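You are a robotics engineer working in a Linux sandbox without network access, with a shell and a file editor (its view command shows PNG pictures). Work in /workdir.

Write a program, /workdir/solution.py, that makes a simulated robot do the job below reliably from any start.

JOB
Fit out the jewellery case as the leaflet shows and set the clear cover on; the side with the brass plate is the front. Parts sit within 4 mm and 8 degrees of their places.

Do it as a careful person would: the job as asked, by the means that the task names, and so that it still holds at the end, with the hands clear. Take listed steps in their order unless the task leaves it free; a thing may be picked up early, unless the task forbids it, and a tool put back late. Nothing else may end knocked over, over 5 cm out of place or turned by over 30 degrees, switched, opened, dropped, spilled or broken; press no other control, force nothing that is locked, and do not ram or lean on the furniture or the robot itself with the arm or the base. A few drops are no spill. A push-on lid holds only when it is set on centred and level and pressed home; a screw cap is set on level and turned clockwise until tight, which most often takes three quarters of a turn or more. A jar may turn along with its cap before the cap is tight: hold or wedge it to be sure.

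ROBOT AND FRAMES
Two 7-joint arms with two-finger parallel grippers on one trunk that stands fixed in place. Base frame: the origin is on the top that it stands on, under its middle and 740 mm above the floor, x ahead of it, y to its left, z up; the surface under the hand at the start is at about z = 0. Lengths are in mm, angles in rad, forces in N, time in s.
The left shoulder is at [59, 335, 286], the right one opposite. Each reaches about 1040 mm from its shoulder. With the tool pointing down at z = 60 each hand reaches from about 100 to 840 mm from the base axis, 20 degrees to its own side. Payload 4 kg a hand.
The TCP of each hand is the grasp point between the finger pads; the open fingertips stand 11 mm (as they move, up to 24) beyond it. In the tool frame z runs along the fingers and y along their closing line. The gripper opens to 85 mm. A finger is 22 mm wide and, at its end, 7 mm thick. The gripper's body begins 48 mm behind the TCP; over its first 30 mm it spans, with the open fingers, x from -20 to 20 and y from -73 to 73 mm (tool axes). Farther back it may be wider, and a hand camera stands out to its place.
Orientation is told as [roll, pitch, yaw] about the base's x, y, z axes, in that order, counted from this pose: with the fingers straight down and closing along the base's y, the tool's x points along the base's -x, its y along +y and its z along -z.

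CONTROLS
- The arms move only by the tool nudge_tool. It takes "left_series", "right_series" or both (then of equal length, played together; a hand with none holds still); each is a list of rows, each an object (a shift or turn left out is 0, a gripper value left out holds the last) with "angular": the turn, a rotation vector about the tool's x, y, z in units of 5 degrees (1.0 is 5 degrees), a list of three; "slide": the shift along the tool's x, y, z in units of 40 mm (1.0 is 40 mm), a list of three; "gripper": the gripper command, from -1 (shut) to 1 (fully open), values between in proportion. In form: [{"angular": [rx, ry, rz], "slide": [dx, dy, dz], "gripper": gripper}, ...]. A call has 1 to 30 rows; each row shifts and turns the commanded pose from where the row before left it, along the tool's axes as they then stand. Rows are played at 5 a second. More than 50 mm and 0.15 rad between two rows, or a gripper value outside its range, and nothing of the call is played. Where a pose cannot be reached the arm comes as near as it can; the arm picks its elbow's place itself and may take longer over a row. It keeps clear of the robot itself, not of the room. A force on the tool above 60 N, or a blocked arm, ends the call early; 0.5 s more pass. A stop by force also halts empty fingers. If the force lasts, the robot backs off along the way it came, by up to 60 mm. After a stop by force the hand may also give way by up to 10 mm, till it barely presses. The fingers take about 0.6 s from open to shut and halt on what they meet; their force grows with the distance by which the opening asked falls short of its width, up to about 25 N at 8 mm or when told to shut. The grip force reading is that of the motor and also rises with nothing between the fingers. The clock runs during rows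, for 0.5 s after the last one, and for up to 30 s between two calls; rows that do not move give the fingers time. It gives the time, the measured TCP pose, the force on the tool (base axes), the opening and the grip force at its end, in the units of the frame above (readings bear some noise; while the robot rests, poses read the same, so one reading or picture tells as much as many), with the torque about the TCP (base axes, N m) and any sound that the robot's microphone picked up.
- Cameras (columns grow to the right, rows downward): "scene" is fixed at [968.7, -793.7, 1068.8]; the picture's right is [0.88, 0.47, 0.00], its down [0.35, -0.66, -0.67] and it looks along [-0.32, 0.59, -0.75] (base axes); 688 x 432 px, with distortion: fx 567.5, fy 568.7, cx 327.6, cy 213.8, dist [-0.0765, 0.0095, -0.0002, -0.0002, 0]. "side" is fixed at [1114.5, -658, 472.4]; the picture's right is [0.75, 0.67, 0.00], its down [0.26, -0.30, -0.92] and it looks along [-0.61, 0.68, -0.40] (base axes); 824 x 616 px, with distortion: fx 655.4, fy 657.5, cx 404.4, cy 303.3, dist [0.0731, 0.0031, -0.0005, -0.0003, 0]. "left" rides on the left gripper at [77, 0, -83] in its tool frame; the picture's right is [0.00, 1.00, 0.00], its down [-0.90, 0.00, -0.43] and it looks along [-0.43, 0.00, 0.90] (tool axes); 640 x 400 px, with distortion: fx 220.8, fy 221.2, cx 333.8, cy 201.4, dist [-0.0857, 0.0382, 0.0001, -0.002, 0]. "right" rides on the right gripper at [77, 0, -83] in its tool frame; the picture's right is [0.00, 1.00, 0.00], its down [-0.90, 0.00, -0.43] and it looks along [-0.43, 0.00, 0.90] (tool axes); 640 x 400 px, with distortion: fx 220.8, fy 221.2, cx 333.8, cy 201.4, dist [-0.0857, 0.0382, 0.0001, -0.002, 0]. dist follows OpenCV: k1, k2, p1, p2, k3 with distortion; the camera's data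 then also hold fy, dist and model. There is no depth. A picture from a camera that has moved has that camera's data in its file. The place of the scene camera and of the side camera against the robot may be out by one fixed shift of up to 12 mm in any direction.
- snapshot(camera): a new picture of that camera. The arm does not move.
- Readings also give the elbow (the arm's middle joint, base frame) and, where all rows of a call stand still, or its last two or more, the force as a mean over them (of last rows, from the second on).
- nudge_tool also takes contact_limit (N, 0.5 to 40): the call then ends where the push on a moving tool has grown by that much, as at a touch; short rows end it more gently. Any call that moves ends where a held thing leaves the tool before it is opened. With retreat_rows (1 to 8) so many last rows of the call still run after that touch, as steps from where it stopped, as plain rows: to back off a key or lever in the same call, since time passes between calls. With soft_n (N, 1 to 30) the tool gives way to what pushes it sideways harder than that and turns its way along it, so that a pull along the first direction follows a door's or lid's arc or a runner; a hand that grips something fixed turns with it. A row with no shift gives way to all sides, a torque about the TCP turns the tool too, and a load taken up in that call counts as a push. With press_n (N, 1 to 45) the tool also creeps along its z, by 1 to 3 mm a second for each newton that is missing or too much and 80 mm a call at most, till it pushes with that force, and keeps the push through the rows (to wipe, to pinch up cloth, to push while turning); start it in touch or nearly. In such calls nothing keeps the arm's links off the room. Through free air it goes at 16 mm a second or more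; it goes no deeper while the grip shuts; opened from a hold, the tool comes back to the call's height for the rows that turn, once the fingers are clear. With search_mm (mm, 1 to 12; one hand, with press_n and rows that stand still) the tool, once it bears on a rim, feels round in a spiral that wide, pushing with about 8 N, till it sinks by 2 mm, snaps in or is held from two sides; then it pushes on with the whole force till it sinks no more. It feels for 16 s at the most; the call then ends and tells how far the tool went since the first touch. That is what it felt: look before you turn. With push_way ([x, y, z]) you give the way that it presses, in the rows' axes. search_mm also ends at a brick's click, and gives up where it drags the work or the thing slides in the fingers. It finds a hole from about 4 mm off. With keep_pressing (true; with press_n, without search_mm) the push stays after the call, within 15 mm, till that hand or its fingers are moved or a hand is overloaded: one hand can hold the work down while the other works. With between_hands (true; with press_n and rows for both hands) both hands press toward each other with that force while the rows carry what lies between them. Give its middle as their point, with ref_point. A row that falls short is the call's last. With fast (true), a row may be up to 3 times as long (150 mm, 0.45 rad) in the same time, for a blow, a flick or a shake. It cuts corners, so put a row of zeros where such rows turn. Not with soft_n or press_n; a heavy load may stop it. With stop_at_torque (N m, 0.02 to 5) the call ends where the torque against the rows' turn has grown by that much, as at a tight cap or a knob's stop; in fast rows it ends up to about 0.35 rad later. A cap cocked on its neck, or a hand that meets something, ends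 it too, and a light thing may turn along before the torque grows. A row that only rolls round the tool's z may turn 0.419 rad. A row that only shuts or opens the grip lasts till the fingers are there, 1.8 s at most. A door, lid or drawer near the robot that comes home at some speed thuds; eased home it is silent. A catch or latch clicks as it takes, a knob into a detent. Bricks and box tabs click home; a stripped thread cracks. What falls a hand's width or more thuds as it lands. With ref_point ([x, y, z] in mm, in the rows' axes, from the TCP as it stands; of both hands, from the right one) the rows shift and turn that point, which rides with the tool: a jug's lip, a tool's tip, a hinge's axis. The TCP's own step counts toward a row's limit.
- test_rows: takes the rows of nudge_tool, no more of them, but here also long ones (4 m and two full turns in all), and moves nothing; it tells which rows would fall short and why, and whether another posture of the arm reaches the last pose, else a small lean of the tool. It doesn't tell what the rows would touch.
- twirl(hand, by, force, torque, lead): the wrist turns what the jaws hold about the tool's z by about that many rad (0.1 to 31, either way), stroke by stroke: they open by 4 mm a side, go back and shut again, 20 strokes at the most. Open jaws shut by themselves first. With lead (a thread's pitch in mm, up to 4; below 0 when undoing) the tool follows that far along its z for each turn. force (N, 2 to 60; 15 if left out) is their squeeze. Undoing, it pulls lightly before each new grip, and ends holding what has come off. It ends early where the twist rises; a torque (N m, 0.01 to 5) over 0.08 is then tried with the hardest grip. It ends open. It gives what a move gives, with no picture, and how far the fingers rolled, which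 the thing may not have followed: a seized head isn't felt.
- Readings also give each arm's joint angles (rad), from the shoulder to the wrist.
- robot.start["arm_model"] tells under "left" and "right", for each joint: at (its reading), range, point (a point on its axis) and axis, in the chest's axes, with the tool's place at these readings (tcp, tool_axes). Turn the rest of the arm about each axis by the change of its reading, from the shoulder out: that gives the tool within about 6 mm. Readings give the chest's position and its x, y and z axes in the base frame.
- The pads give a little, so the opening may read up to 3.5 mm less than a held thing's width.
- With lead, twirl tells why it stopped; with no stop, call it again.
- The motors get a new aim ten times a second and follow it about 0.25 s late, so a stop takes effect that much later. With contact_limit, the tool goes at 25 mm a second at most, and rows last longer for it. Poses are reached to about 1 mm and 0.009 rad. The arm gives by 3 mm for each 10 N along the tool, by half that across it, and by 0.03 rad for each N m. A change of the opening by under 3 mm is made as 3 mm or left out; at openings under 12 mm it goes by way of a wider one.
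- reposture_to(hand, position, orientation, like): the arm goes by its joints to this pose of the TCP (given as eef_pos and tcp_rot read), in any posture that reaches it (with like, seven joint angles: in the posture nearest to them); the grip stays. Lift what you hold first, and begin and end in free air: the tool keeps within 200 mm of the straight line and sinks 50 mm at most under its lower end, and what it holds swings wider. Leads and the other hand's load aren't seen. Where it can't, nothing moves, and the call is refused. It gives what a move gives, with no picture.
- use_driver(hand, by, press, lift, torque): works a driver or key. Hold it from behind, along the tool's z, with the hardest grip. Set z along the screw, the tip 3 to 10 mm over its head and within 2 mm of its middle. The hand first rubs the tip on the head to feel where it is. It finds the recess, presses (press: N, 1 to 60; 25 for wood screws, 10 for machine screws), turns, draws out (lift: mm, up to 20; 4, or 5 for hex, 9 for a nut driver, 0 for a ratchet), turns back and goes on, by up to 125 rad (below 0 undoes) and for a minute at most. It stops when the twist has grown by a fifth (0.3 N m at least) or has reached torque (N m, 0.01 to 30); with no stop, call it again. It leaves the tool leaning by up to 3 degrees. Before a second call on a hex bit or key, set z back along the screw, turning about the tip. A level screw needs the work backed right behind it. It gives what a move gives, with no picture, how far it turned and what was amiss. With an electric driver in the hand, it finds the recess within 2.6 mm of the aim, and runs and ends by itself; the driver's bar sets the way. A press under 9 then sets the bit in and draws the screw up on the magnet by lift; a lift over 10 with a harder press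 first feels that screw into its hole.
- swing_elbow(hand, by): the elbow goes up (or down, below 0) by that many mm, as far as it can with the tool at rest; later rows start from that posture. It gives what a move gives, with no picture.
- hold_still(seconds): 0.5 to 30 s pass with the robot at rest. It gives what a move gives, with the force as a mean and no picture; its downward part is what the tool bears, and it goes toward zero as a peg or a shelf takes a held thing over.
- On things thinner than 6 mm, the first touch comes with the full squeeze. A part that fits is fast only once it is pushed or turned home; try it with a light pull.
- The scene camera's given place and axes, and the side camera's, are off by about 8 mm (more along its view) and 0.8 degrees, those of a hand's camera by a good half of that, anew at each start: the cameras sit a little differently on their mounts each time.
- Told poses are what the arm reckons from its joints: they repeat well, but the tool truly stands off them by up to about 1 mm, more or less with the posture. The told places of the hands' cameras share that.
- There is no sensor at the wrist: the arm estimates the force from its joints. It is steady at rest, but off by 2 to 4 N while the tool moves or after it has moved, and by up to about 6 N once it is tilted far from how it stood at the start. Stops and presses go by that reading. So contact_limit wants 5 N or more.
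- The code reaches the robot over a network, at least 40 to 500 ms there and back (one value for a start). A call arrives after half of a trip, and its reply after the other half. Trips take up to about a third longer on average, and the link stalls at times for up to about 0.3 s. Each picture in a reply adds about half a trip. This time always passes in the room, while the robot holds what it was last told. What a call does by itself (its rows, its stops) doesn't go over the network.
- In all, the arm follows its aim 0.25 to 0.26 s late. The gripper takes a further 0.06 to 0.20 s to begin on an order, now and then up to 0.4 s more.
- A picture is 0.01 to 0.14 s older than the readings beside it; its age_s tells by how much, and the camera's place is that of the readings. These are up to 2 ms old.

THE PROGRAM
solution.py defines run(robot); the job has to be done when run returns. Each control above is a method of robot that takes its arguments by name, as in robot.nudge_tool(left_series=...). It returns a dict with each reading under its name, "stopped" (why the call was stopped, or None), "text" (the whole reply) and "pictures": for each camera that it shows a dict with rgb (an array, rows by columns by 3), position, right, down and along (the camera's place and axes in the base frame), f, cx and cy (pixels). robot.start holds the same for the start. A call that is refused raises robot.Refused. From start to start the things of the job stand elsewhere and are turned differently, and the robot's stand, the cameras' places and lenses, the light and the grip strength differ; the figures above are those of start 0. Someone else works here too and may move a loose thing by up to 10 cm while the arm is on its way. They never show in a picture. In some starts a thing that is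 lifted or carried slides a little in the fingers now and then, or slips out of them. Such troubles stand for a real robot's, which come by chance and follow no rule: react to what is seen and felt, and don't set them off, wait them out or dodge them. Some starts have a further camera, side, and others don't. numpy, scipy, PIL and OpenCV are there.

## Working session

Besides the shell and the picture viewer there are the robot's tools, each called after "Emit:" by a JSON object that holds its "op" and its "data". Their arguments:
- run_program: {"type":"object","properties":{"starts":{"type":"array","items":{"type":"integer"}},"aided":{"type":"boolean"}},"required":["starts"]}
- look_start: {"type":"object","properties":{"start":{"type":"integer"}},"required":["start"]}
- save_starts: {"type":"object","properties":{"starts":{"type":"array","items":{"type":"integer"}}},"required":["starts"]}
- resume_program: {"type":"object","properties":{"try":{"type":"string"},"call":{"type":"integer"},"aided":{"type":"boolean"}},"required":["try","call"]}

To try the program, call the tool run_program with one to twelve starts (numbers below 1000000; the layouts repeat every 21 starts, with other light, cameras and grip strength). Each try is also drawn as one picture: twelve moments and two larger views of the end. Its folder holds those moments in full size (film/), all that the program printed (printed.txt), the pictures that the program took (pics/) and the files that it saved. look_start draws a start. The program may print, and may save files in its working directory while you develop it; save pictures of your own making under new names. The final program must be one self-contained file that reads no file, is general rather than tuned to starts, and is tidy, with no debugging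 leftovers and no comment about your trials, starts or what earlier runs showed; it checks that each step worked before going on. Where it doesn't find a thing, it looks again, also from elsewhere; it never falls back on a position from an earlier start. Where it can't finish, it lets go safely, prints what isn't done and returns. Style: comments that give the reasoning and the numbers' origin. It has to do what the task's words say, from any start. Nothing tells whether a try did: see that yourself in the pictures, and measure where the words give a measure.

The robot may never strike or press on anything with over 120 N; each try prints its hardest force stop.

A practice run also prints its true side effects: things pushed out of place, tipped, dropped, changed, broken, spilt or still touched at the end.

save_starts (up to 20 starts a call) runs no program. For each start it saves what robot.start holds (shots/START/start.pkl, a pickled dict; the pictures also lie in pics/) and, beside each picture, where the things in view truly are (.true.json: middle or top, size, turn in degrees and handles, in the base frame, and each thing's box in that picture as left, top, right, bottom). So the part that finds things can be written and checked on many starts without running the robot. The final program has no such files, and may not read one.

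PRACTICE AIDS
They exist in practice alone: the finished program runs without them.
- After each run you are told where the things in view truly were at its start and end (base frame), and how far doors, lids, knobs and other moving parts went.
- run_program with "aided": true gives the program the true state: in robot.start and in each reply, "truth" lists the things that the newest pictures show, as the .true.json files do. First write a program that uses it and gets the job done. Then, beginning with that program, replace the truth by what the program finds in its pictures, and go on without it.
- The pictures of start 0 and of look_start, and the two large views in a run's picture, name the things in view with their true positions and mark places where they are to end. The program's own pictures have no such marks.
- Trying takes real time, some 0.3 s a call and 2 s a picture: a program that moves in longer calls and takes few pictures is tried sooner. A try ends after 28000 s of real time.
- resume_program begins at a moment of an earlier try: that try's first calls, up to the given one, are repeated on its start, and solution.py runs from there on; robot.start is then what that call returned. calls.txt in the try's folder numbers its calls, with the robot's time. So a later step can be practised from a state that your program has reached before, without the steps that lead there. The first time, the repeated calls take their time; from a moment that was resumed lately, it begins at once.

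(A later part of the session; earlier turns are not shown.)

```bash
cd /workdir; cat dev/p3_see.py dev/p4_find.py
```

```text
# ---------------------------------------------------------------------------------- pictures

class Eye:
    """What is known about one hand's camera at this start."""

    def __init__(self):
        self.fix = np.eye(4)  # from its told pose to its true one
        self.doubt = 7.0      # how far off it may still be
        self.table = None     # the table's colour as it sees it, for its white balance


class View:
    """One picture of a hand's camera, with the tool's pose and opening at the time."""

    def __init__(self, picture, eye, tool, gap):
        self.eye, self.tool, self.gap = eye, tool, gap
        self.rgb = np.asarray(picture["rgb"], np.float32)
        axes = np.stack([picture["right"], picture["down"], picture["along"]], axis=1)
        self.told = pose(picture["position"], Rotation.from_matrix(axes).as_matrix())
        self.focal = np.array([picture["f"], picture.get("fy", picture["f"])])
        self.centre = np.array([picture["cx"], picture["cy"]])
        self.dist = picture.get("dist", (0, 0, 0, 0, 0))
        self.maps = {}
        if eye.table is None:
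            eye.table = self.table_colour()

    @property
    def pose(self):
        return self.told @ self.eye.fix

    def pixels(self, local):
        """Where points given in the camera's frame show, by OpenCV's lens model."""
        k1, k2, p1, p2, k3 = self.dist
        x, y = np.moveaxis(np.clip(local[..., :2] / np.maximum(local[..., 2:], 1.0), -3, 3), -1, 0)
        r2 = x * x + y * y
        radial = 1 + r2 * (k1 + r2 * (k2 + r2 * k3))
        bent = (x * radial + 2 * p1 * x * y + p2 * (r2 + 2 * x * x),
                y * radial + p1 * (r2 + 2 * y * y) + 2 * p2 * x * y)
        return np.stack(bent, axis=-1) * self.focal + self.centre

    def project(self, points):
        return self.pixels(apply(inv(self.pose), points))

    @staticmethod
    def read(image, pixels):
        """An image's values at pixels, interpolated; 0 outside."""
        flat = pixels.reshape(-1, 2).astype(np.float32)
        grid = np.resize(flat, (len(flat) // 1024 + 1, 1024, 2))  # remap takes only so many columns
        values = cv2.remap(image, grid, None, cv2.INTER_LINEAR).reshape(-1, *image.shape[2:])
        return values[:len(flat)].reshape(pixels.shape[:-1] + image.shape[2:])

    def free(self, pixels):
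        """Which pixels lie in the picture and clear of the hand's own fingers."""
        key = "free", self.eye.doubt
        if key not in self.maps:
            mask = np.zeros(self.rgb.shape[:2], np.uint8)
            mask[4:-4, 4:-4] = 1
            for solid in gripper(self.gap):
                points = np.vstack([np.linspace(a, b, 12) for a, b, _, _ in solid.edges()])
                local = apply(inv(self.pose) @ self.tool, points)
                outline = cv2.convexHull(self.pixels(local[local[:, 2] > 25]).clip(-900, 1500).astype(np.int32))
                cv2.fillConvexPoly(mask, outline, 0)
            size = 2 * round(2.5 * self.eye.doubt) + 1  # a millimetre at the fingers is 2.5 pixels
            self.maps[key] = cv2.erode(mask, np.ones((size, size)), borderValue=1).astype(np.float32)
            self.maps[key][[0, 1, 2, 3, -4, -3, -2, -1]] = 0
        return self.read(self.maps[key], pixels) > 0.9

    def table_colour(self):
        """The median of the bright, warm pixels over the strip where the kit is laid out."""
        x, y = np.meshgrid(np.arange(330, 640, 6), np.arange(-450, 600, 6))
        pixels = self.project(np.stack([x, y, 0 * x], axis=-1).reshape(-1, 3))
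        logs = np.log(self.read(self.rgb, pixels[self.free(pixels)]) + 6)
        warm = (logs[:, 0] - logs[:, 2] > 0.2) & (logs[:, 1] - logs[:, 2] > 0.1)
        bright = logs[:, 1] > np.percentile(logs[:, 1], 55)
        return np.median(logs[warm & bright] if (warm & bright).sum() > 50 else logs[bright], axis=0)

    def ratios(self):
        """Log ratios against the table's colour: red - green, blue - green, and green."""
        logs = np.log(cv2.GaussianBlur(self.rgb, (0, 0), 0.7) + 6) - self.eye.table
        red, blue, light = logs[..., 0] - logs[..., 1], logs[..., 2] - logs[..., 1], logs[..., 1]
        table = light[(abs(red) < 0.05) & (abs(blue) < 0.07) & (light > -0.5)]
        return red, blue, light - (np.percentile(table, 70) if len(table) > 3000 else 0)  # the exposure varies

    def likeness(self, colour):
        """How much each pixel looks like a material, from 0 to 1.

        The ratios measure: rolls (-.7, .23, -.3), pillows (.18, .37, 0), the knob (.11, .31, -.5),
        the lining (.33, .42, -.9), boards (-.18, .31, -.6), the cone (-.12, .2, .15), dividers 0.
        """
        if colour not in self.maps:
            red, blue, light = self.ratios
            magenta = ramp(red, -0.02, 0.1) * ramp(blue, 0.14, 0.28)
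            self.maps[colour] = {
                "teal": lambda: ramp(red, -0.27, -0.45),
                "pink": lambda: magenta * (0.6 + 0.4 * ramp(light, -1.1, -0.4)),
                "mauve": lambda: magenta,
                "dark": lambda: np.max([ramp(light, -0.1, -1.0), magenta, self.likeness("teal")], axis=0),
                "white": lambda: ramp(light, -0.5, -0.05) * ramp(blue, 0.06, 0.15) * ramp(red, 0.04, -0.03),
                "board": lambda: ramp(red, -0.05, -0.12) * ramp(red, -0.4, -0.3) * ramp(blue, 0.18, 0.26),
                "wood": lambda: ramp(blue, 0.27, 0.15) * ramp(red, -0.25, -0.15) * ramp(light, -1.6, -1.1),
            }[colour]().astype(np.float32)
        return self.maps[colour]


def find_edges(view, shape, T, reach, others=()):
    """Looks within reach pixels of the outline of shape at pose T for the picture's edges.

    A wide search takes only the contour, where the shape's material ends. A narrow one takes any
    change of colour, which places an edge without bias. others are things that may hide it.
    Gives, for all samples in sight: their indices, normals in the picture, offsets, and strengths.
    """
    camera = view.pose[:3, 3]
    index, across, contour = shape.outline(apply(inv(T), camera), 1 / view.focal[0])
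    points = shape.points[index]
    world = apply(T, points)
    pixels = view.project(world)
    tangent = view.project(apply(T, points + 0.1 * shape.along[index])) - pixels
    normal = unit(tangent[:, ::-1] * (1, -1))
    normal *= np.sign(((view.project(apply(T, points + 0.1 * across)) - pixels) * normal).sum(axis=1))[:, None]
    wide = reach > 3 and shape.colour != "glass"
    keep = view.free(pixels) & (contour | (not wide))
    for other in others:
        if other.shape is not COVER and other.near_sight(camera, apply(T, shape.middle), shape.radius):
            back = inv(other.T)
            for nudge in (-1.5, 1.5):
                beside = world + nudge * across @ T[:3, :3].T
                keep &= ~other.shape.blocks(apply(back, camera), apply(back, beside), 0.97)
    index, pixels, normal = index[keep], pixels[keep], normal[keep]

    steps = np.arange(-reach - 1.5, reach + 1.51, 0.5)
    lines = pixels[:, None] + steps[:, None] * normal[:, None]
    image = view.likeness(shape.colour) if wide else view.rgb
    sideways = normal[:, None, ::-1] * (1, -1)
    profile = sum(view.read(image, lines + k * sideways) for k in (-1.5, 0, 1.5)) / 3
    change = profile[:, 4:] - profile[:, :-4]  # over 2 pixels, about the width of the blur
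    strength = -60 * change if wide else norm(change, axis=-1)
    steps = steps[2:-2]
    peak = (strength[:, 1:-1] >= strength[:, :-2]) & (strength[:, 1:-1] >= strength[:, 2:])
    merit = peak * strength[:, 1:-1] * np.exp(-0.5 * (steps[1:-1] / reach) ** 2)
    best, rows = merit.argmax(axis=1) + 1, np.arange(len(index))
    before, top, after = (strength[rows, best + k] for k in (-1, 0, 1))
    offset = steps[best] + 0.25 * np.clip((before - after) / np.minimum(before - 2 * top + after, -1e-6), -2, 2)
    found = peak[rows, best - 1] & view.free(pixels + offset[:, None] * normal)
    return index, normal, offset, np.where(found, np.maximum(top, 0), 0)


# Spreads of a pose: three turns, three shifts. Hundreds of samples outweigh all but very small ones.
FREE = (0.2, 0.2, 0.5, 50, 50, 5)
FLAT = (0.0005, 0.0005, 0.5, 50, 50, 0.02)   # flat on something of known height
UPRIGHT = (0.002, 0.002, 0.5, 50, 50, 0.5)   # the same, with room for the arm's own error
MOUNT = (0.01, 0.01, 0.01, 4, 4, 8)          # a hand's camera: 0.5 degrees and 4 mm, more along its view


def fit(shape, views, T, spread, reaches=(10, 6, 4, 2.5, 2, 1.5), axes=np.eye(3), others=(), eye=None):
    """Moves the pose T till the shape's outline lies on the edges in the views.

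    spread tells how far it may go, about and along axes. With eye, that camera's place on its
    mount is fitted too. Gives the pose and the share of the outline that lies on an edge.
    """
    prior, support = T, 0.0
    stiffness = 1 / np.square(np.r_[spread, MOUNT if eye else [1e-6] * 6])
    for reach in reaches:
        matches = [(view, *find_edges(view, shape, T, reach, others)) for view in views]
        aims = [view.project(apply(T, shape.points[index])) + offset[:, None] * normal
                for view, index, normal, offset, _ in matches]
        for width in (reach, 0.5 * reach, 0.3 * reach):
            gone = np.zeros(12)
            gone[:6] = np.r_[rotvec(T @ inv(prior)) @ axes, (T - prior)[:3, 3] @ axes]
            if eye:
                gone[6:] = np.r_[rotvec(eye.fix), eye.fix[:3, 3]]
            matrix, pull, hits = np.diag(stiffness), -stiffness * gone, []
            for (view, index, normal, _, strength), aim in zip(matches, aims):
                world = apply(T, shape.points[index])
                local = apply(inv(view.pose), world)
                pixels = view.pixels(local)
                miss = ((aim - pixels) * normal).sum(axis=1)
                slope = np.stack([((view.pixels(local + step) - pixels) * normal).sum(axis=1) * 100
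                                  for step in np.eye(3) / 100], axis=1)
                outer = slope @ view.pose[:3, :3].T
                jacobian = np.hstack([np.cross(world - T[:3, 3], outer) @ axes, outer @ axes,
                                      -np.cross(local, slope), -slope])
                # Neighbouring samples err alike, so each counts as a 1 pixel measurement at best.
                weight = ramp(strength, 3, 20) / (1 + (miss / width) ** 2) ** 2
                matrix += jacobian.T @ (jacobian * weight[:, None])
                pull += jacobian.T @ (weight * miss)
                hits.append((strength > 5) & (abs(miss) < max(1.0, 0.3 * reach)))
            step = np.linalg.solve(matrix, pull)
            T = pose(T[:3, 3] + axes @ step[3:6], turn(*axes @ step[:3])[:3, :3] @ T[:3, :3])
            if eye:
                eye.fix = eye.fix @ shift(*step[9:]) @ turn(*step[6:9])
            hits = np.concatenate(hits)
            support = hits.sum() / max(len(hits), 25)
    return T, support



def least_support(shape, views, T, others=()):
    """The share of an outline that lies on edges, in the worst view and of its worst direction.

    A fit that has slid along one set of edges, or suits one view alone, comes out low.
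    """
    shares = []
    for view in views:
        index, _, offset, strength = find_edges(view, shape, T, 1.5, others)
        hits, way = (strength > 10) & (abs(offset) < 1.2), np.argmax(abs(shape.along[index]), axis=1)
        shares += [hits[way == k].mean() for k in (0, 1) if (way == k).sum() >= 15]
    return min(shares, default=0.0)


# ---------------------------------------------------------------------------- finding things

CELL = 2.0    # the grain of maps from above
BOARD = 6.0   # the thickness of the two boards
FOUND = 0.45  # real things fit with merits over 0.6, look-alikes under 0.4

# Heights at which a thing is solid over its footprint, be it on the table or on a board.
LEVELS = {CASE: (14, 35), LONG: (8, 27), SHORT: (8, 27), ROLL: (10, 26), PILLOW: (10, 26),
          CONE: (9,), KNOB: (77,)}


def round_about(place, radius):
    """A region: its least and greatest x, and its least and greatest y."""
    return place[0] - radius, place[0] + radius, place[1] - radius, place[1] + radius


def map_from_above(views, colour, levels, region):
    """For each cell of a region, how much all the levels over it look like a material."""
    x, y = np.meshgrid(np.arange(*region[:2], CELL), np.arange(*region[2:], CELL))
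    total, count = np.zeros(x.shape, np.float32), np.zeros(x.shape, np.float32)
    for view in views:
        pixels = view.project(np.stack([np.stack([x, y, 0 * x + z], axis=-1) for z in levels]))
        weight = view.free(pixels).all(axis=0) / (1 + (np.hypot(x - view.pose[0, 3], y - view.pose[1, 3]) / 250) ** 4)
        total += weight * view.read(view.likeness(colour), pixels).min(axis=0)
        count += weight
    return x, y, total / np.maximum(count, 0.05)


def leaflet_edge(views):
    """The x of the leaflet's foot: nothing else is so white over 200 mm."""
    x, _, white = map_from_above(views, "white", (2,), (200, 500, -500, 650))
    return float(np.max(x[cv2.blur(white, (3, 100)) > 0.6], initial=230))


def footprints(shape, views, region, most):
    """Up to most places (x, y, yaw) where the map from above matches a shape's footprint."""
    x, y, likeness = map_from_above(views, shape.colour, LEVELS[shape], region)
    cells = np.stack([x, y, 0 * x], axis=-1)
    half = shape.high[:2]
    steps = np.arange(-(norm(half) // CELL) - 9, norm(half) // CELL + 10) * CELL
    grid = np.stack([*np.meshgrid(steps, steps), np.zeros((len(steps),) * 2)], axis=-1)
    yaws = np.arange(0, math.pi, 4 / norm(half))
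    match = []
    for yaw in yaws:
        local = apply(turn(z=-yaw), grid)[..., :2]
        outside = (abs(local) - half).max(axis=-1)
        inside, around = outside < (-10 if shape is CASE else 0.5), (outside > 7) & (outside < 14)
        quarters = [around & (local * signs > 0).all(axis=-1) for signs in itertools.product((-1, 1), repeat=2)]
        match.append(cv2.filter2D(likeness, -1, inside / inside.sum())
                     - np.max([cv2.filter2D(likeness, -1, quarter / quarter.sum()) for quarter in quarters], axis=0))
    best, which = np.max(match, axis=0), np.argmax(match, axis=0)
    places = []
    while len(places) < most and best.max() > 0.05:
        k = np.unravel_index(best.argmax(), best.shape)
        places.append((x[k], y[k], yaws[which[k]], best[k]))
        local = apply(inv(shift(x[k], y[k]) @ turn(z=yaws[which[k]])), cells)
        best[(abs(local[..., :2]) < half + 12).all(axis=-1)] = 0
    return places


def nearest_views(views, place, count):
    """The views that show a place, the closest first."""
    ring = np.add(place, [(0, 0, 0), (10, 10, 0), (10, -10, 0), (-10, 10, 0), (-10, -10, 0)])
    showing = [view for view in views if view.free(view.project(ring)).sum() >= 3]
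    return sorted(showing, key=lambda view: norm(view.pose[:3, 3] - place))[:count]


def contrast(shape, views, T, others=()):
    """How much more a shape's contour has its material's colour inside than outside.

    Of a divider the worst quarter counts, so that a short one can't pass for the long one.
    """
    values, quarters = [], []
    borders = np.array([-0.5, 0, 0.5] if shape in DIVIDERS else []) * shape.high[0]
    for view in views:
        index, normal, _, _ = find_edges(view, shape, T, 3.1, others)
        pixels, likeness = view.project(apply(T, shape.points[index])), view.likeness(shape.colour)
        inside = np.maximum(view.read(likeness, pixels - 1.3 * normal), view.read(likeness, pixels - 3 * normal))
        values.extend(inside - view.read(likeness, pixels + 2.5 * normal))
        quarters.extend(np.digitize(shape.points[index, 0], borders))
    values, quarters = np.array(values), np.array(quarters)
    return min((values[quarters == k].mean() for k in range(4) if (quarters == k).sum() > 4), default=1.0)


def resting(shape, attitude, x, y, yaw, level):
    """The pose in which a shape, turned by attitude, lies on a level with its middle over x, y."""
    corners = apply(attitude, shape.corners)
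    middle = (corners.min(axis=0) + corners.max(axis=0)) / 2
    return shift(x, y, level) @ turn(z=yaw) @ shift(-middle[0], -middle[1], -corners[:, 2].min()) @ attitude


def apart(shape, A, B):
    """The most that a corner of a shape differs between two poses."""
    return norm(apply(A, shape.corners) - apply(B, shape.corners), axis=1).max()


def laid_flat(shape, T, level):
    """The pose nearest to T in which a shape has one of its sides flat on a level."""
    k = np.argmax(abs(T[2, :3]))
    up = T[:3, k] * np.sign(T[2, k])
    T = pose(T[:3, 3], turn(*unit(np.cross(up, (0, 0, 1))) * math.acos(min(up[2], 1)))[:3, :3] @ T[:3, :3])
    return shift(z=level - apply(T, shape.corners)[:, 2].min()) @ T


def refit(shape, views, T, others=(), reaches=(6, 4, 2.5, 2, 1.5)):
    """Fits a thing that is about at T; gives its pose and a merit up to 1."""
    if shape is COVER:
        T, _ = fit(KNOB, views, T, (0.002, 0.002, 0.002, 50, 50, 2), reaches, others=others)
        T, support = fit(COVER, views, T, (0.002, 0.002, 0.1, 5, 5, 1), (3, 2.5, 2, 1.5), others=others)
        return T, min(1.0, 1.5 * support) * ramp(contrast(KNOB, views, T, others), 0, 0.4)
    if shape in DIVIDERS:  # too thin to show a roll about their length
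        T, support = fit(shape, views, T, (0.002, 0.2, 0.2, 50, 50, 50), reaches, T[:3, :3], others)
    else:
        T, support = fit(shape, views, T, FREE, reaches, others=others)
    # A free fit tilts by some degrees to please stray edges, so it has to beat a flat one clearly.
    results = [(T, support - 0.08)]
    for level in (0, BOARD, FLOOR, FLOOR + 24):
        flat = laid_flat(shape, T, level)
        if abs(flat[2, 3] - T[2, 3]) < 7:
            results.append(fit(shape, views, flat, FLAT, (6, 4, 2.5, 2, 1.5), others=others))
    T, support = max(results, key=lambda result: result[1])
    return T, support * ramp(contrast(shape, views, T, others), 0, 0.4)


def fit_at(shape, views, x, y, yaw, others=()):
    """Fits a thing that lies about x, y in whichever way; gives its pose and a merit up to 1."""
    if shape is COVER:  # the knob gives its place; take the turn that its faint edges agree with best
        T, _ = fit(KNOB, views, shift(x, y, BOARD), (0.002, 0.002, 0.002, 50, 50, 2), (8, 5, 3, 2), others=others)
        T = max((T @ turn(z=yaw) for yaw in np.arange(0, math.pi, 2 * DEG)),
                key=lambda T: sum(ramp(find_edges(view, COVER, T, 2.5)[3], 2, 8).sum() for view in views))
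        return refit(COVER, views, T, others)
    tries = [(np.eye(4), yaw)]
    if shape in (ROLL, PILLOW, CONE):
        tries += [(np.eye(4), yaw + k * math.pi / 4) for k in (2, 1, 3)]
    if shape in (ROLL, PILLOW):
        tries += [(attitude, yaw + k * math.pi / 2) for k in range(4)
                  for attitude in (turn(x=math.pi / 2), turn(y=math.pi / 2))]
    best = np.eye(4), -1.0
    for attitude, yaw in tries:
        T = resting(shape, attitude, x, y, yaw, 0 if shape is CASE else BOARD)
        T, merit = refit(shape, views, fit(shape, views, T, UPRIGHT, (12, 8), others=others)[0], others)
        merit -= 0.08 * (lean(T) > 0.5)  # most things stand upright
        best = max(best, (T, merit), key=lambda result: result[1])
        if merit > 0.8:
            break
    return best


def search(shape, views, region, most, others=()):
    """Up to most things of a shape in a region, the best first, that are none of the others."""
    results = []
    for x, y, yaw, match in footprints(KNOB if shape is COVER else shape, views, region, most + 5):
        near = nearest_views(views, (x, y, 75 if shape is COVER else 20), 3)
        if near:
            T, merit = fit_at(shape, near, x, y, yaw, others)
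            if merit > FOUND:
                results.append((merit + 0.5 * match, Thing(shape, T)))
    found = []
    for _, thing in sorted(results, key=lambda result: -result[0]):
        if all(other.distance(thing.middle[None]) > 4 for other in (*others, *found)):
            found.append(thing)
    return found[:most]


def sits(shape, views, seat, others):
    """Whether a part is seen at a pose, as it would be when fully down."""
    if shape is COVER:
        T, merit = refit(COVER, views, seat, others)
        note("  check", merit, inv(seat) @ T, true(Thing(shape, T)))  # dev
        return merit > FOUND and apart(COVER, T, seat) < 5
    T, support = fit(shape, views, seat, FLAT, (3, 2.5, 2, 1.5), others=others)
    # In the case's shade, pillows and the cone differ too little in colour from their cells.
    coloured = shape in (PILLOW, CONE) or min(contrast(shape, [view], T, others) for view in views) > 0.2
    note("  check", support, [contrast(shape, [view], T, others) for view in views], inv(seat) @ T, true(Thing(shape, T)))  # dev
    return support > 0.6 and coloured and apart(shape, T, seat) < 4
```

```bash
cd /workdir; cat dev/p5_arm.py dev/p6_grips.py; cat dev/devhooks.py dev/build.py
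```

```text
# --------------------------------------------------------------------------------------- arms

class Trouble(Exception):
    """A step did not work; the job looks again and tries anew."""


class Arm:
    """One arm, with its camera and what it holds."""

    WRIST = 309.5  # from the TCP back to where the wrist's axes meet, by robot.start["arm_model"]
    REACH = 722.0  # from the shoulder to that point; the arm is straight at 735

    def __init__(self, robot, side, readings):
        self.robot, self.side, self.readings, self.eye = robot, side, readings, Eye()
        model = robot.start["arm_model"][side]
        self.shoulder = np.add(model["point"][1], robot.start["chest position"])
        self.roll_sign = -np.sign(np.dot(model["axis"][6], model["tool_axes"][2]))
        self.home = pointing_down((400, math.copysign(540, self.shoulder[1]), 320), math.pi)
        self.asked = self.load = None

    def read(self, name):
        return np.array(self.readings[f"{self.side}_{name}"], float)

    @property
    def tool(self):
        return pose(self.read("eef_pos"), Rotation.from_euler("xyz", self.read("tcp_rot")).as_matrix() @ DOWN)

    @property
    def gap(self):
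        return float(self.read("finger_gap"))

    def look(self):
        return View(self.robot.snapshot(camera=self.side)["pictures"][self.side], self.eye, self.tool, self.gap)

    def bearing(self, place):
        return heading(place[:2] - self.shoulder[:2])

    def stretch(self, T):
        return norm(T[:3, 3] - self.WRIST * T[:3, 2] - self.shoulder)

    def within_reach(self, T):
        """The pose, drawn toward the shoulder as far as needed."""
        while self.stretch(T) > self.REACH:
            T = shift(*5 * unit(self.shoulder[:2] - T[:2, 3])) @ T
        return T

    def at_height(self, T, z):
        return T if abs(z - T[2, 3]) < 1 else self.within_reach(shift(z=z - T[2, 3]) @ T)

    def play(self, rows, **options):
        """Plays rows; gives why they were stopped, or None."""
        for k in range(0, len(rows), 30):
            self.readings.update(self.robot.nudge_tool(**{f"{self.side}_series": rows[k:k + 30]}, **options))
            if self.readings["stopped"]:
                note("STOP", self.readings["stopped"], self.tool, self.gap, self.read("ft_force"))  # dev
                return self.readings["stopped"]
        return None

    def move(self, *goals, step=45.0, **options):
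        """Goes straight from goal to goal in rows of step mm; gives why it was stopped, or None."""
        rows, last, roll = [], self.tool, self.read("joint angles")[6]
        for goal in goals:
            start = last
            change = goal @ inv(start)
            yaw = math.atan2(change[1, 0] - change[0, 1], change[0, 0] + change[1, 1])
            # Of the ways round, take the one that leaves the last joint nearest to its middle.
            swung = self.bearing(goal[:3, 3]) - self.bearing(start[:3, 3])
            yaw = min((yaw + k * 2 * math.pi for k in (-1, 0, 1)), key=lambda a: abs(roll + self.roll_sign * (a - swung)))
            roll += self.roll_sign * (yaw - swung)
            rest, way = rotvec(inv(start) @ turn(z=-yaw) @ goal), goal[:3, 3] - start[:3, 3]
            count = math.ceil(max(norm(way) / step, (abs(yaw) + norm(rest)) / min(0.145, step / 100)) - 1e-6)
            for t in np.linspace(0, 1, count + 1)[1:]:
                aim = pose(start[:3, 3] + t * way, (turn(z=t * yaw) @ start @ turn(*t * rest))[:3, :3])
                row, last = inv(last) @ aim, aim
                rows.append({"slide": (row[:3, 3] / 40).tolist(), "angular": (rotvec(row) / (5 * DEG)).tolist()})
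        return self.play(rows, **options)

    def go(self, *goals, **options):
        """A move through free air: a stop, or not getting there, is a trouble."""
        for path in (goals, goals[-1:], goals[-1:]):
            stopped = self.move(*path, **options)
            if stopped:
                raise Trouble(f"the {self.side} arm was {stopped}")
            if self.load and not self.load.grip.holds(self.gap):
                raise Trouble(f"the {self.load.shape.name} slipped out of the fingers")
            miss = inv(goals[-1]) @ self.tool
            if norm(miss[:3, 3]) < 5 and norm(rotvec(miss)) < 0.03:
                break
            note("not there", miss, self.readings["text"][-400:])  # dev
        else:
            raise Trouble(f"the {self.side} arm fell short of its goal")
        # An elbow that has sunk to the side could sweep the leaflet.
        along = unit(self.tool[:3, 3] - self.WRIST * self.tool[:3, 2] - self.shoulder)
        out = self.read("elbow") - self.shoulder
        out -= along * (out @ along)
        sunk = norm(out) * norm(along[:2]) - out[2]
        if sunk > 0.25 * norm(out):
            self.readings.update(self.robot.swing_elbow(hand=self.side, by=float(sunk)))

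    def set_gap(self, gap):
        """Asks for an opening (0 for a full squeeze) and waits till the fingers rest."""
        if gap != self.asked:
            self.play([{"gripper": min(1.0, gap / 42.5 - 1)}, {}, {}])
            self.asked = gap
        return self.gap


# -------------------------------------------------------------------------------------- grips

class Grip:
    """A way to hold a shape: the tool's pose in the shape's frame, and the width between the pads."""

    def __init__(self, closing, approach, tips, width, cost=0.0, seats=False, give=4.0):
        self.T = pose(tips - tip_reach(width) * approach, np.stack([np.cross(closing, approach), closing, approach], 1))
        self.width, self.cost = width, cost
        self.seats = seats  # whether the part can be put in the case like this
        self.give = give    # how much less than the width the opening may read

    def holds(self, gap):
        return max(1.5, self.width - self.give) < gap < self.width + 4


@functools.lru_cache(None)
def grips(shape):
    x, y, z = axes = np.eye(3)
    if shape in (LONG, SHORT):
        # By the top half, between two crossings, with one end about under the camera.
        ahead = 25.5 if shape is LONG else -20.0
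        return [Grip(s * y, -z, (-s * ahead, 0, -1), 4, seats=True) for s in (-1, 1)]
    if shape in (CONE, COVER):
        tips, width = ((0, 0, 22), 19) if shape is CONE else ((0, 0, 62), 22)
        frames = [(turn(z=k * math.pi / 4) @ turn(x=tilt * DEG), k, tilt) for k in range(8) for tilt in range(-60, 61, 10)]
        return [Grip(T[:3, 0], -T[:3, 2], tips, width, k % 2, abs(tilt) <= 20) for T, k, tilt in frames]
    found = []
    for k, sign, angle, depth in itertools.product(range(3), (-1, 1), np.arange(36) * 10 * DEG, (11.5, 22)):
        approach = turn(*angle * axes[k])[:3, :3] @ axes[k - 1]
        surface = -shape.solids[0].span(np.zeros(3), -approach[None])[1] * approach
        # Seated, only the top 11 mm of a roll or pillow stand over the rim, so only they can be held.
        seats = k == 0 and depth < 12 and approach[2] < -0.93
        found.append(Grip(sign * axes[k], approach, surface + depth * approach, 2 * shape.high[k],
                          k + (depth < 12 and not seats), seats, 14 if shape is PILLOW else 4))
    return found


@functools.lru_cache(None)
def hand_points(gap):
    """Points over the gripper, its camera and the wrist, in the tool's frame."""
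    solids = [*gripper(gap), box((38, 98), (-25, 25), (-125, -68)), box((-45, 45), (-45, 45), (-350, -170))]
    return np.vstack([np.linspace(a, b, 2 + int(norm(b - a) / 5)) for solid in solids for a, b, _, _ in solid.edges()])


def way_in(T):
    """The way that the open fingers come down round a part: as plumb as their planes allow."""
    return unit(np.array([0, 0, -1]) + T[2, 1] * T[:3, 1])


def strain(arm, T):
    """How awkward tool poses (an array of them) are for an arm; infinite where they are out of reach."""
    place, closing, fingers = T[..., :3, 3], T[..., :3, 1], T[..., :3, 2]
    wrist = place - arm.WRIST * fingers - arm.shoulder
    stretch = np.maximum(norm(wrist, axis=-1), norm(wrist + (0, 0, 50), axis=-1))  # with room to lift
    away = unit(place[..., :2] - arm.shoulder[:2])
    tilt, outward = np.arccos(np.clip(-fingers[..., 2], -1, 1)), (fingers[..., :2] * away).sum(axis=-1)
    # The wrist's joint ends where the camera's side faces the shoulder.
    twist = np.arccos(np.clip((unit(closing[..., 1::-1] * (-1, 1)) * away).sum(axis=-1), -1, 1))
    possible = ((stretch < arm.REACH) & (twist < 115 * DEG) & (tilt < 66 * DEG)
                & (abs(closing[..., 2]) < 0.35) & (outward > -0.45) & (outward < 0.72))
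    return np.where(possible, tilt / (8 * DEG) + (twist / (90 * DEG)) ** 2 + 1.5 * ramp(stretch, 660, arm.REACH), np.inf)


# ---- dev hooks
import time, pickle, os, traceback
_log=[None];_n=[0];_t0=time.time();_calls=[0];_pics=[]
def _fmt(a):
    if isinstance(a,np.ndarray) and a.shape==(4,4): return '<%.1f %.1f %.1f|%.1f %.1f %.1f>'%(*a[:3,3],*Rotation.from_matrix(a[:3,:3]).as_euler('xyz',degrees=True))
    if isinstance(a,np.ndarray): return str(a.round(1))
    if isinstance(a,(float,np.floating)): return '%.2f'%a
    if isinstance(a,(list,tuple)): return '['+' '.join(map(_fmt,a))+']'
    return str(a)
def note(*a):
    if _log[0] is None: _log[0]=open('log.txt','w')
    _log[0].write('%d %ds '%(_calls[0],time.time()-_t0)+' '.join(map(_fmt,a))+'\n');_log[0].flush()
def show(views,items,others=()):
    for v in views:
        z=2;im=cv2.resize((255*(v.rgb/255)**.8)[:,:,::-1].astype(np.uint8),None,fx=z,fy=z,interpolation=cv2.INTER_CUBIC)
        for sh,T in items:
            P,n,off,st=find_edges(v,sh,T,2,[o for o in others if o.shape is not sh or norm(o.T-T)>3]);q=v.project(apply(T,sh.points[P]))
            for a,o,s in zip(q,off,st): cv2.circle(im,tuple(((a+.5)*z).astype(int).tolist()),1,(0,255,0) if s>5 and abs(o)<1 else (0,0,255),-1)
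        _n[0]+=1;cv2.imwrite('s%03d.jpg'%_n[0],im);note('    pic s%03d view %d'%(_n[0],getattr(v,'number',-1)))
_look=Arm.look
def _look2(self):
    v=_look(self);v.number=len(_pics)
    _pics.append(dict(rgb=v.rgb.astype(np.uint8),position=v.told[:3,3],right=v.told[:3,0],down=v.told[:3,1],along=v.told[:3,2],f=v.focal[0],fy=v.focal[1],cx=v.centre[0],cy=v.centre[1],dist=v.dist,tool=v.tool,gap=v.gap,hand=self.side,tag='',fix=self.eye.fix.copy(),truth=_truth[0]));return v
Arm.look=_look2
_run=run;_truth=[None];_state=None
_NAMES={'cover':'case cover','case':'jewellery case'}
def true(th):
    tt=[t for t in (_truth[0] or []) if t['name']==_NAMES.get(th.shape.name,th.shape.name)]
    if not tt: return ''
    m=th.middle;t=min(tt,key=lambda t:norm(m-t['centre']))
    return 'ERR(%.0f %.0f %.0f|%.0f tilt %.0f/%s)'%(*(m-t['centre']),(heading(th.T[:,0])/DEG-t['yaw']+90)%180-90,lean(th.T)/DEG,t.get('tilt'))
_SH={s.name:s for s,_ in STEPS};_ck={}
def checkpoint(job):
    note('====',len(job.seated),STEPS[len(job.seated)][0].name if len(job.seated)<len(STEPS) else '')
    _ck[_calls[0]]=dict(case=job.case.T,back=job.back,loose=[(t.shape.name,t.T) for t in job.loose],seated=[(s.name,T) for s,T in job.seated],
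        arms=[(a.eye.fix,a.eye.table,a.asked) for a in job.arms],start=_start[0])
    pickle.dump(_ck,open('ck.pkl','wb'))
def restore(job):
    if not _state: return False
    job.case=Thing(CASE,_state['case']);job.back=_state['back'];job.loose=[Thing(_SH[n],T) for n,T in _state['loose']];job.seated=[(_SH[n],T) for n,T in _state['seated']]
    for a,(f,t,k) in zip(job.arms,_state['arms']): a.eye.fix,a.eye.table,a.asked,a.eye.doubt=f,t,k,1.5
    return True
_start=[None]
def run(robot):
    _start[0]=_state['start'] if _state else {k:v for k,v in robot.start.items() if k in('arm_model','chest position')}
    if _state: _calls[0]=_state['call']
    class Rec:
        start={**_start[0],**robot.start};Refused=robot.Refused
        def __getattr__(s,name):
            def f(**k):
                _calls[0]+=1;r=getattr(robot,name)(**k)
                if 'truth' in r and name=='snapshot': _truth[0]=r['truth']
                return r
            return f
    try: _run(Rec())
    except Exception as e:
        note(traceback.format_exc());print('CRASH',repr(e))
    finally:
        note('end');pickle.dump(dict(pics=_pics,truth=robot.start.get('truth')),open('data.pkl','wb'))
import glob,sys,pickle,base64
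s=''.join(open(f).read() for f in sorted(glob.glob('/workdir/dev/p[0-9]_*.py')))
if 'final' in sys.argv:
    L=s.splitlines(True);out=[]
    for i,l in enumerate(L):
        if l.rstrip().endswith('# dev'): continue
        if i and 'if not restore(job)' in L[i-1]: l=l[4:]
        out.append(l)
    s=''.join(out)
else:
    s+=open('/workdir/dev/devhooks.py').read()
    if 'resume' in sys.argv:
        run,call=sys.argv[2],int(sys.argv[3]);ck=pickle.load(open(f'/workdir/runs/{run}/ck.pkl','rb'));print(list(ck));st=dict(ck[call],call=call)
        s+='import base64\n_state=pickle.loads(base64.b64decode(%r))\n'%base64.b64encode(pickle.dumps(st)).decode()
    if 'extra' in sys.argv: s+=open('/workdir/dev/extra.py').read()
compile(s,'solution.py','exec');open('/workdir/solution.py','w').write(s);print(len(s.splitlines()),'lines')
```

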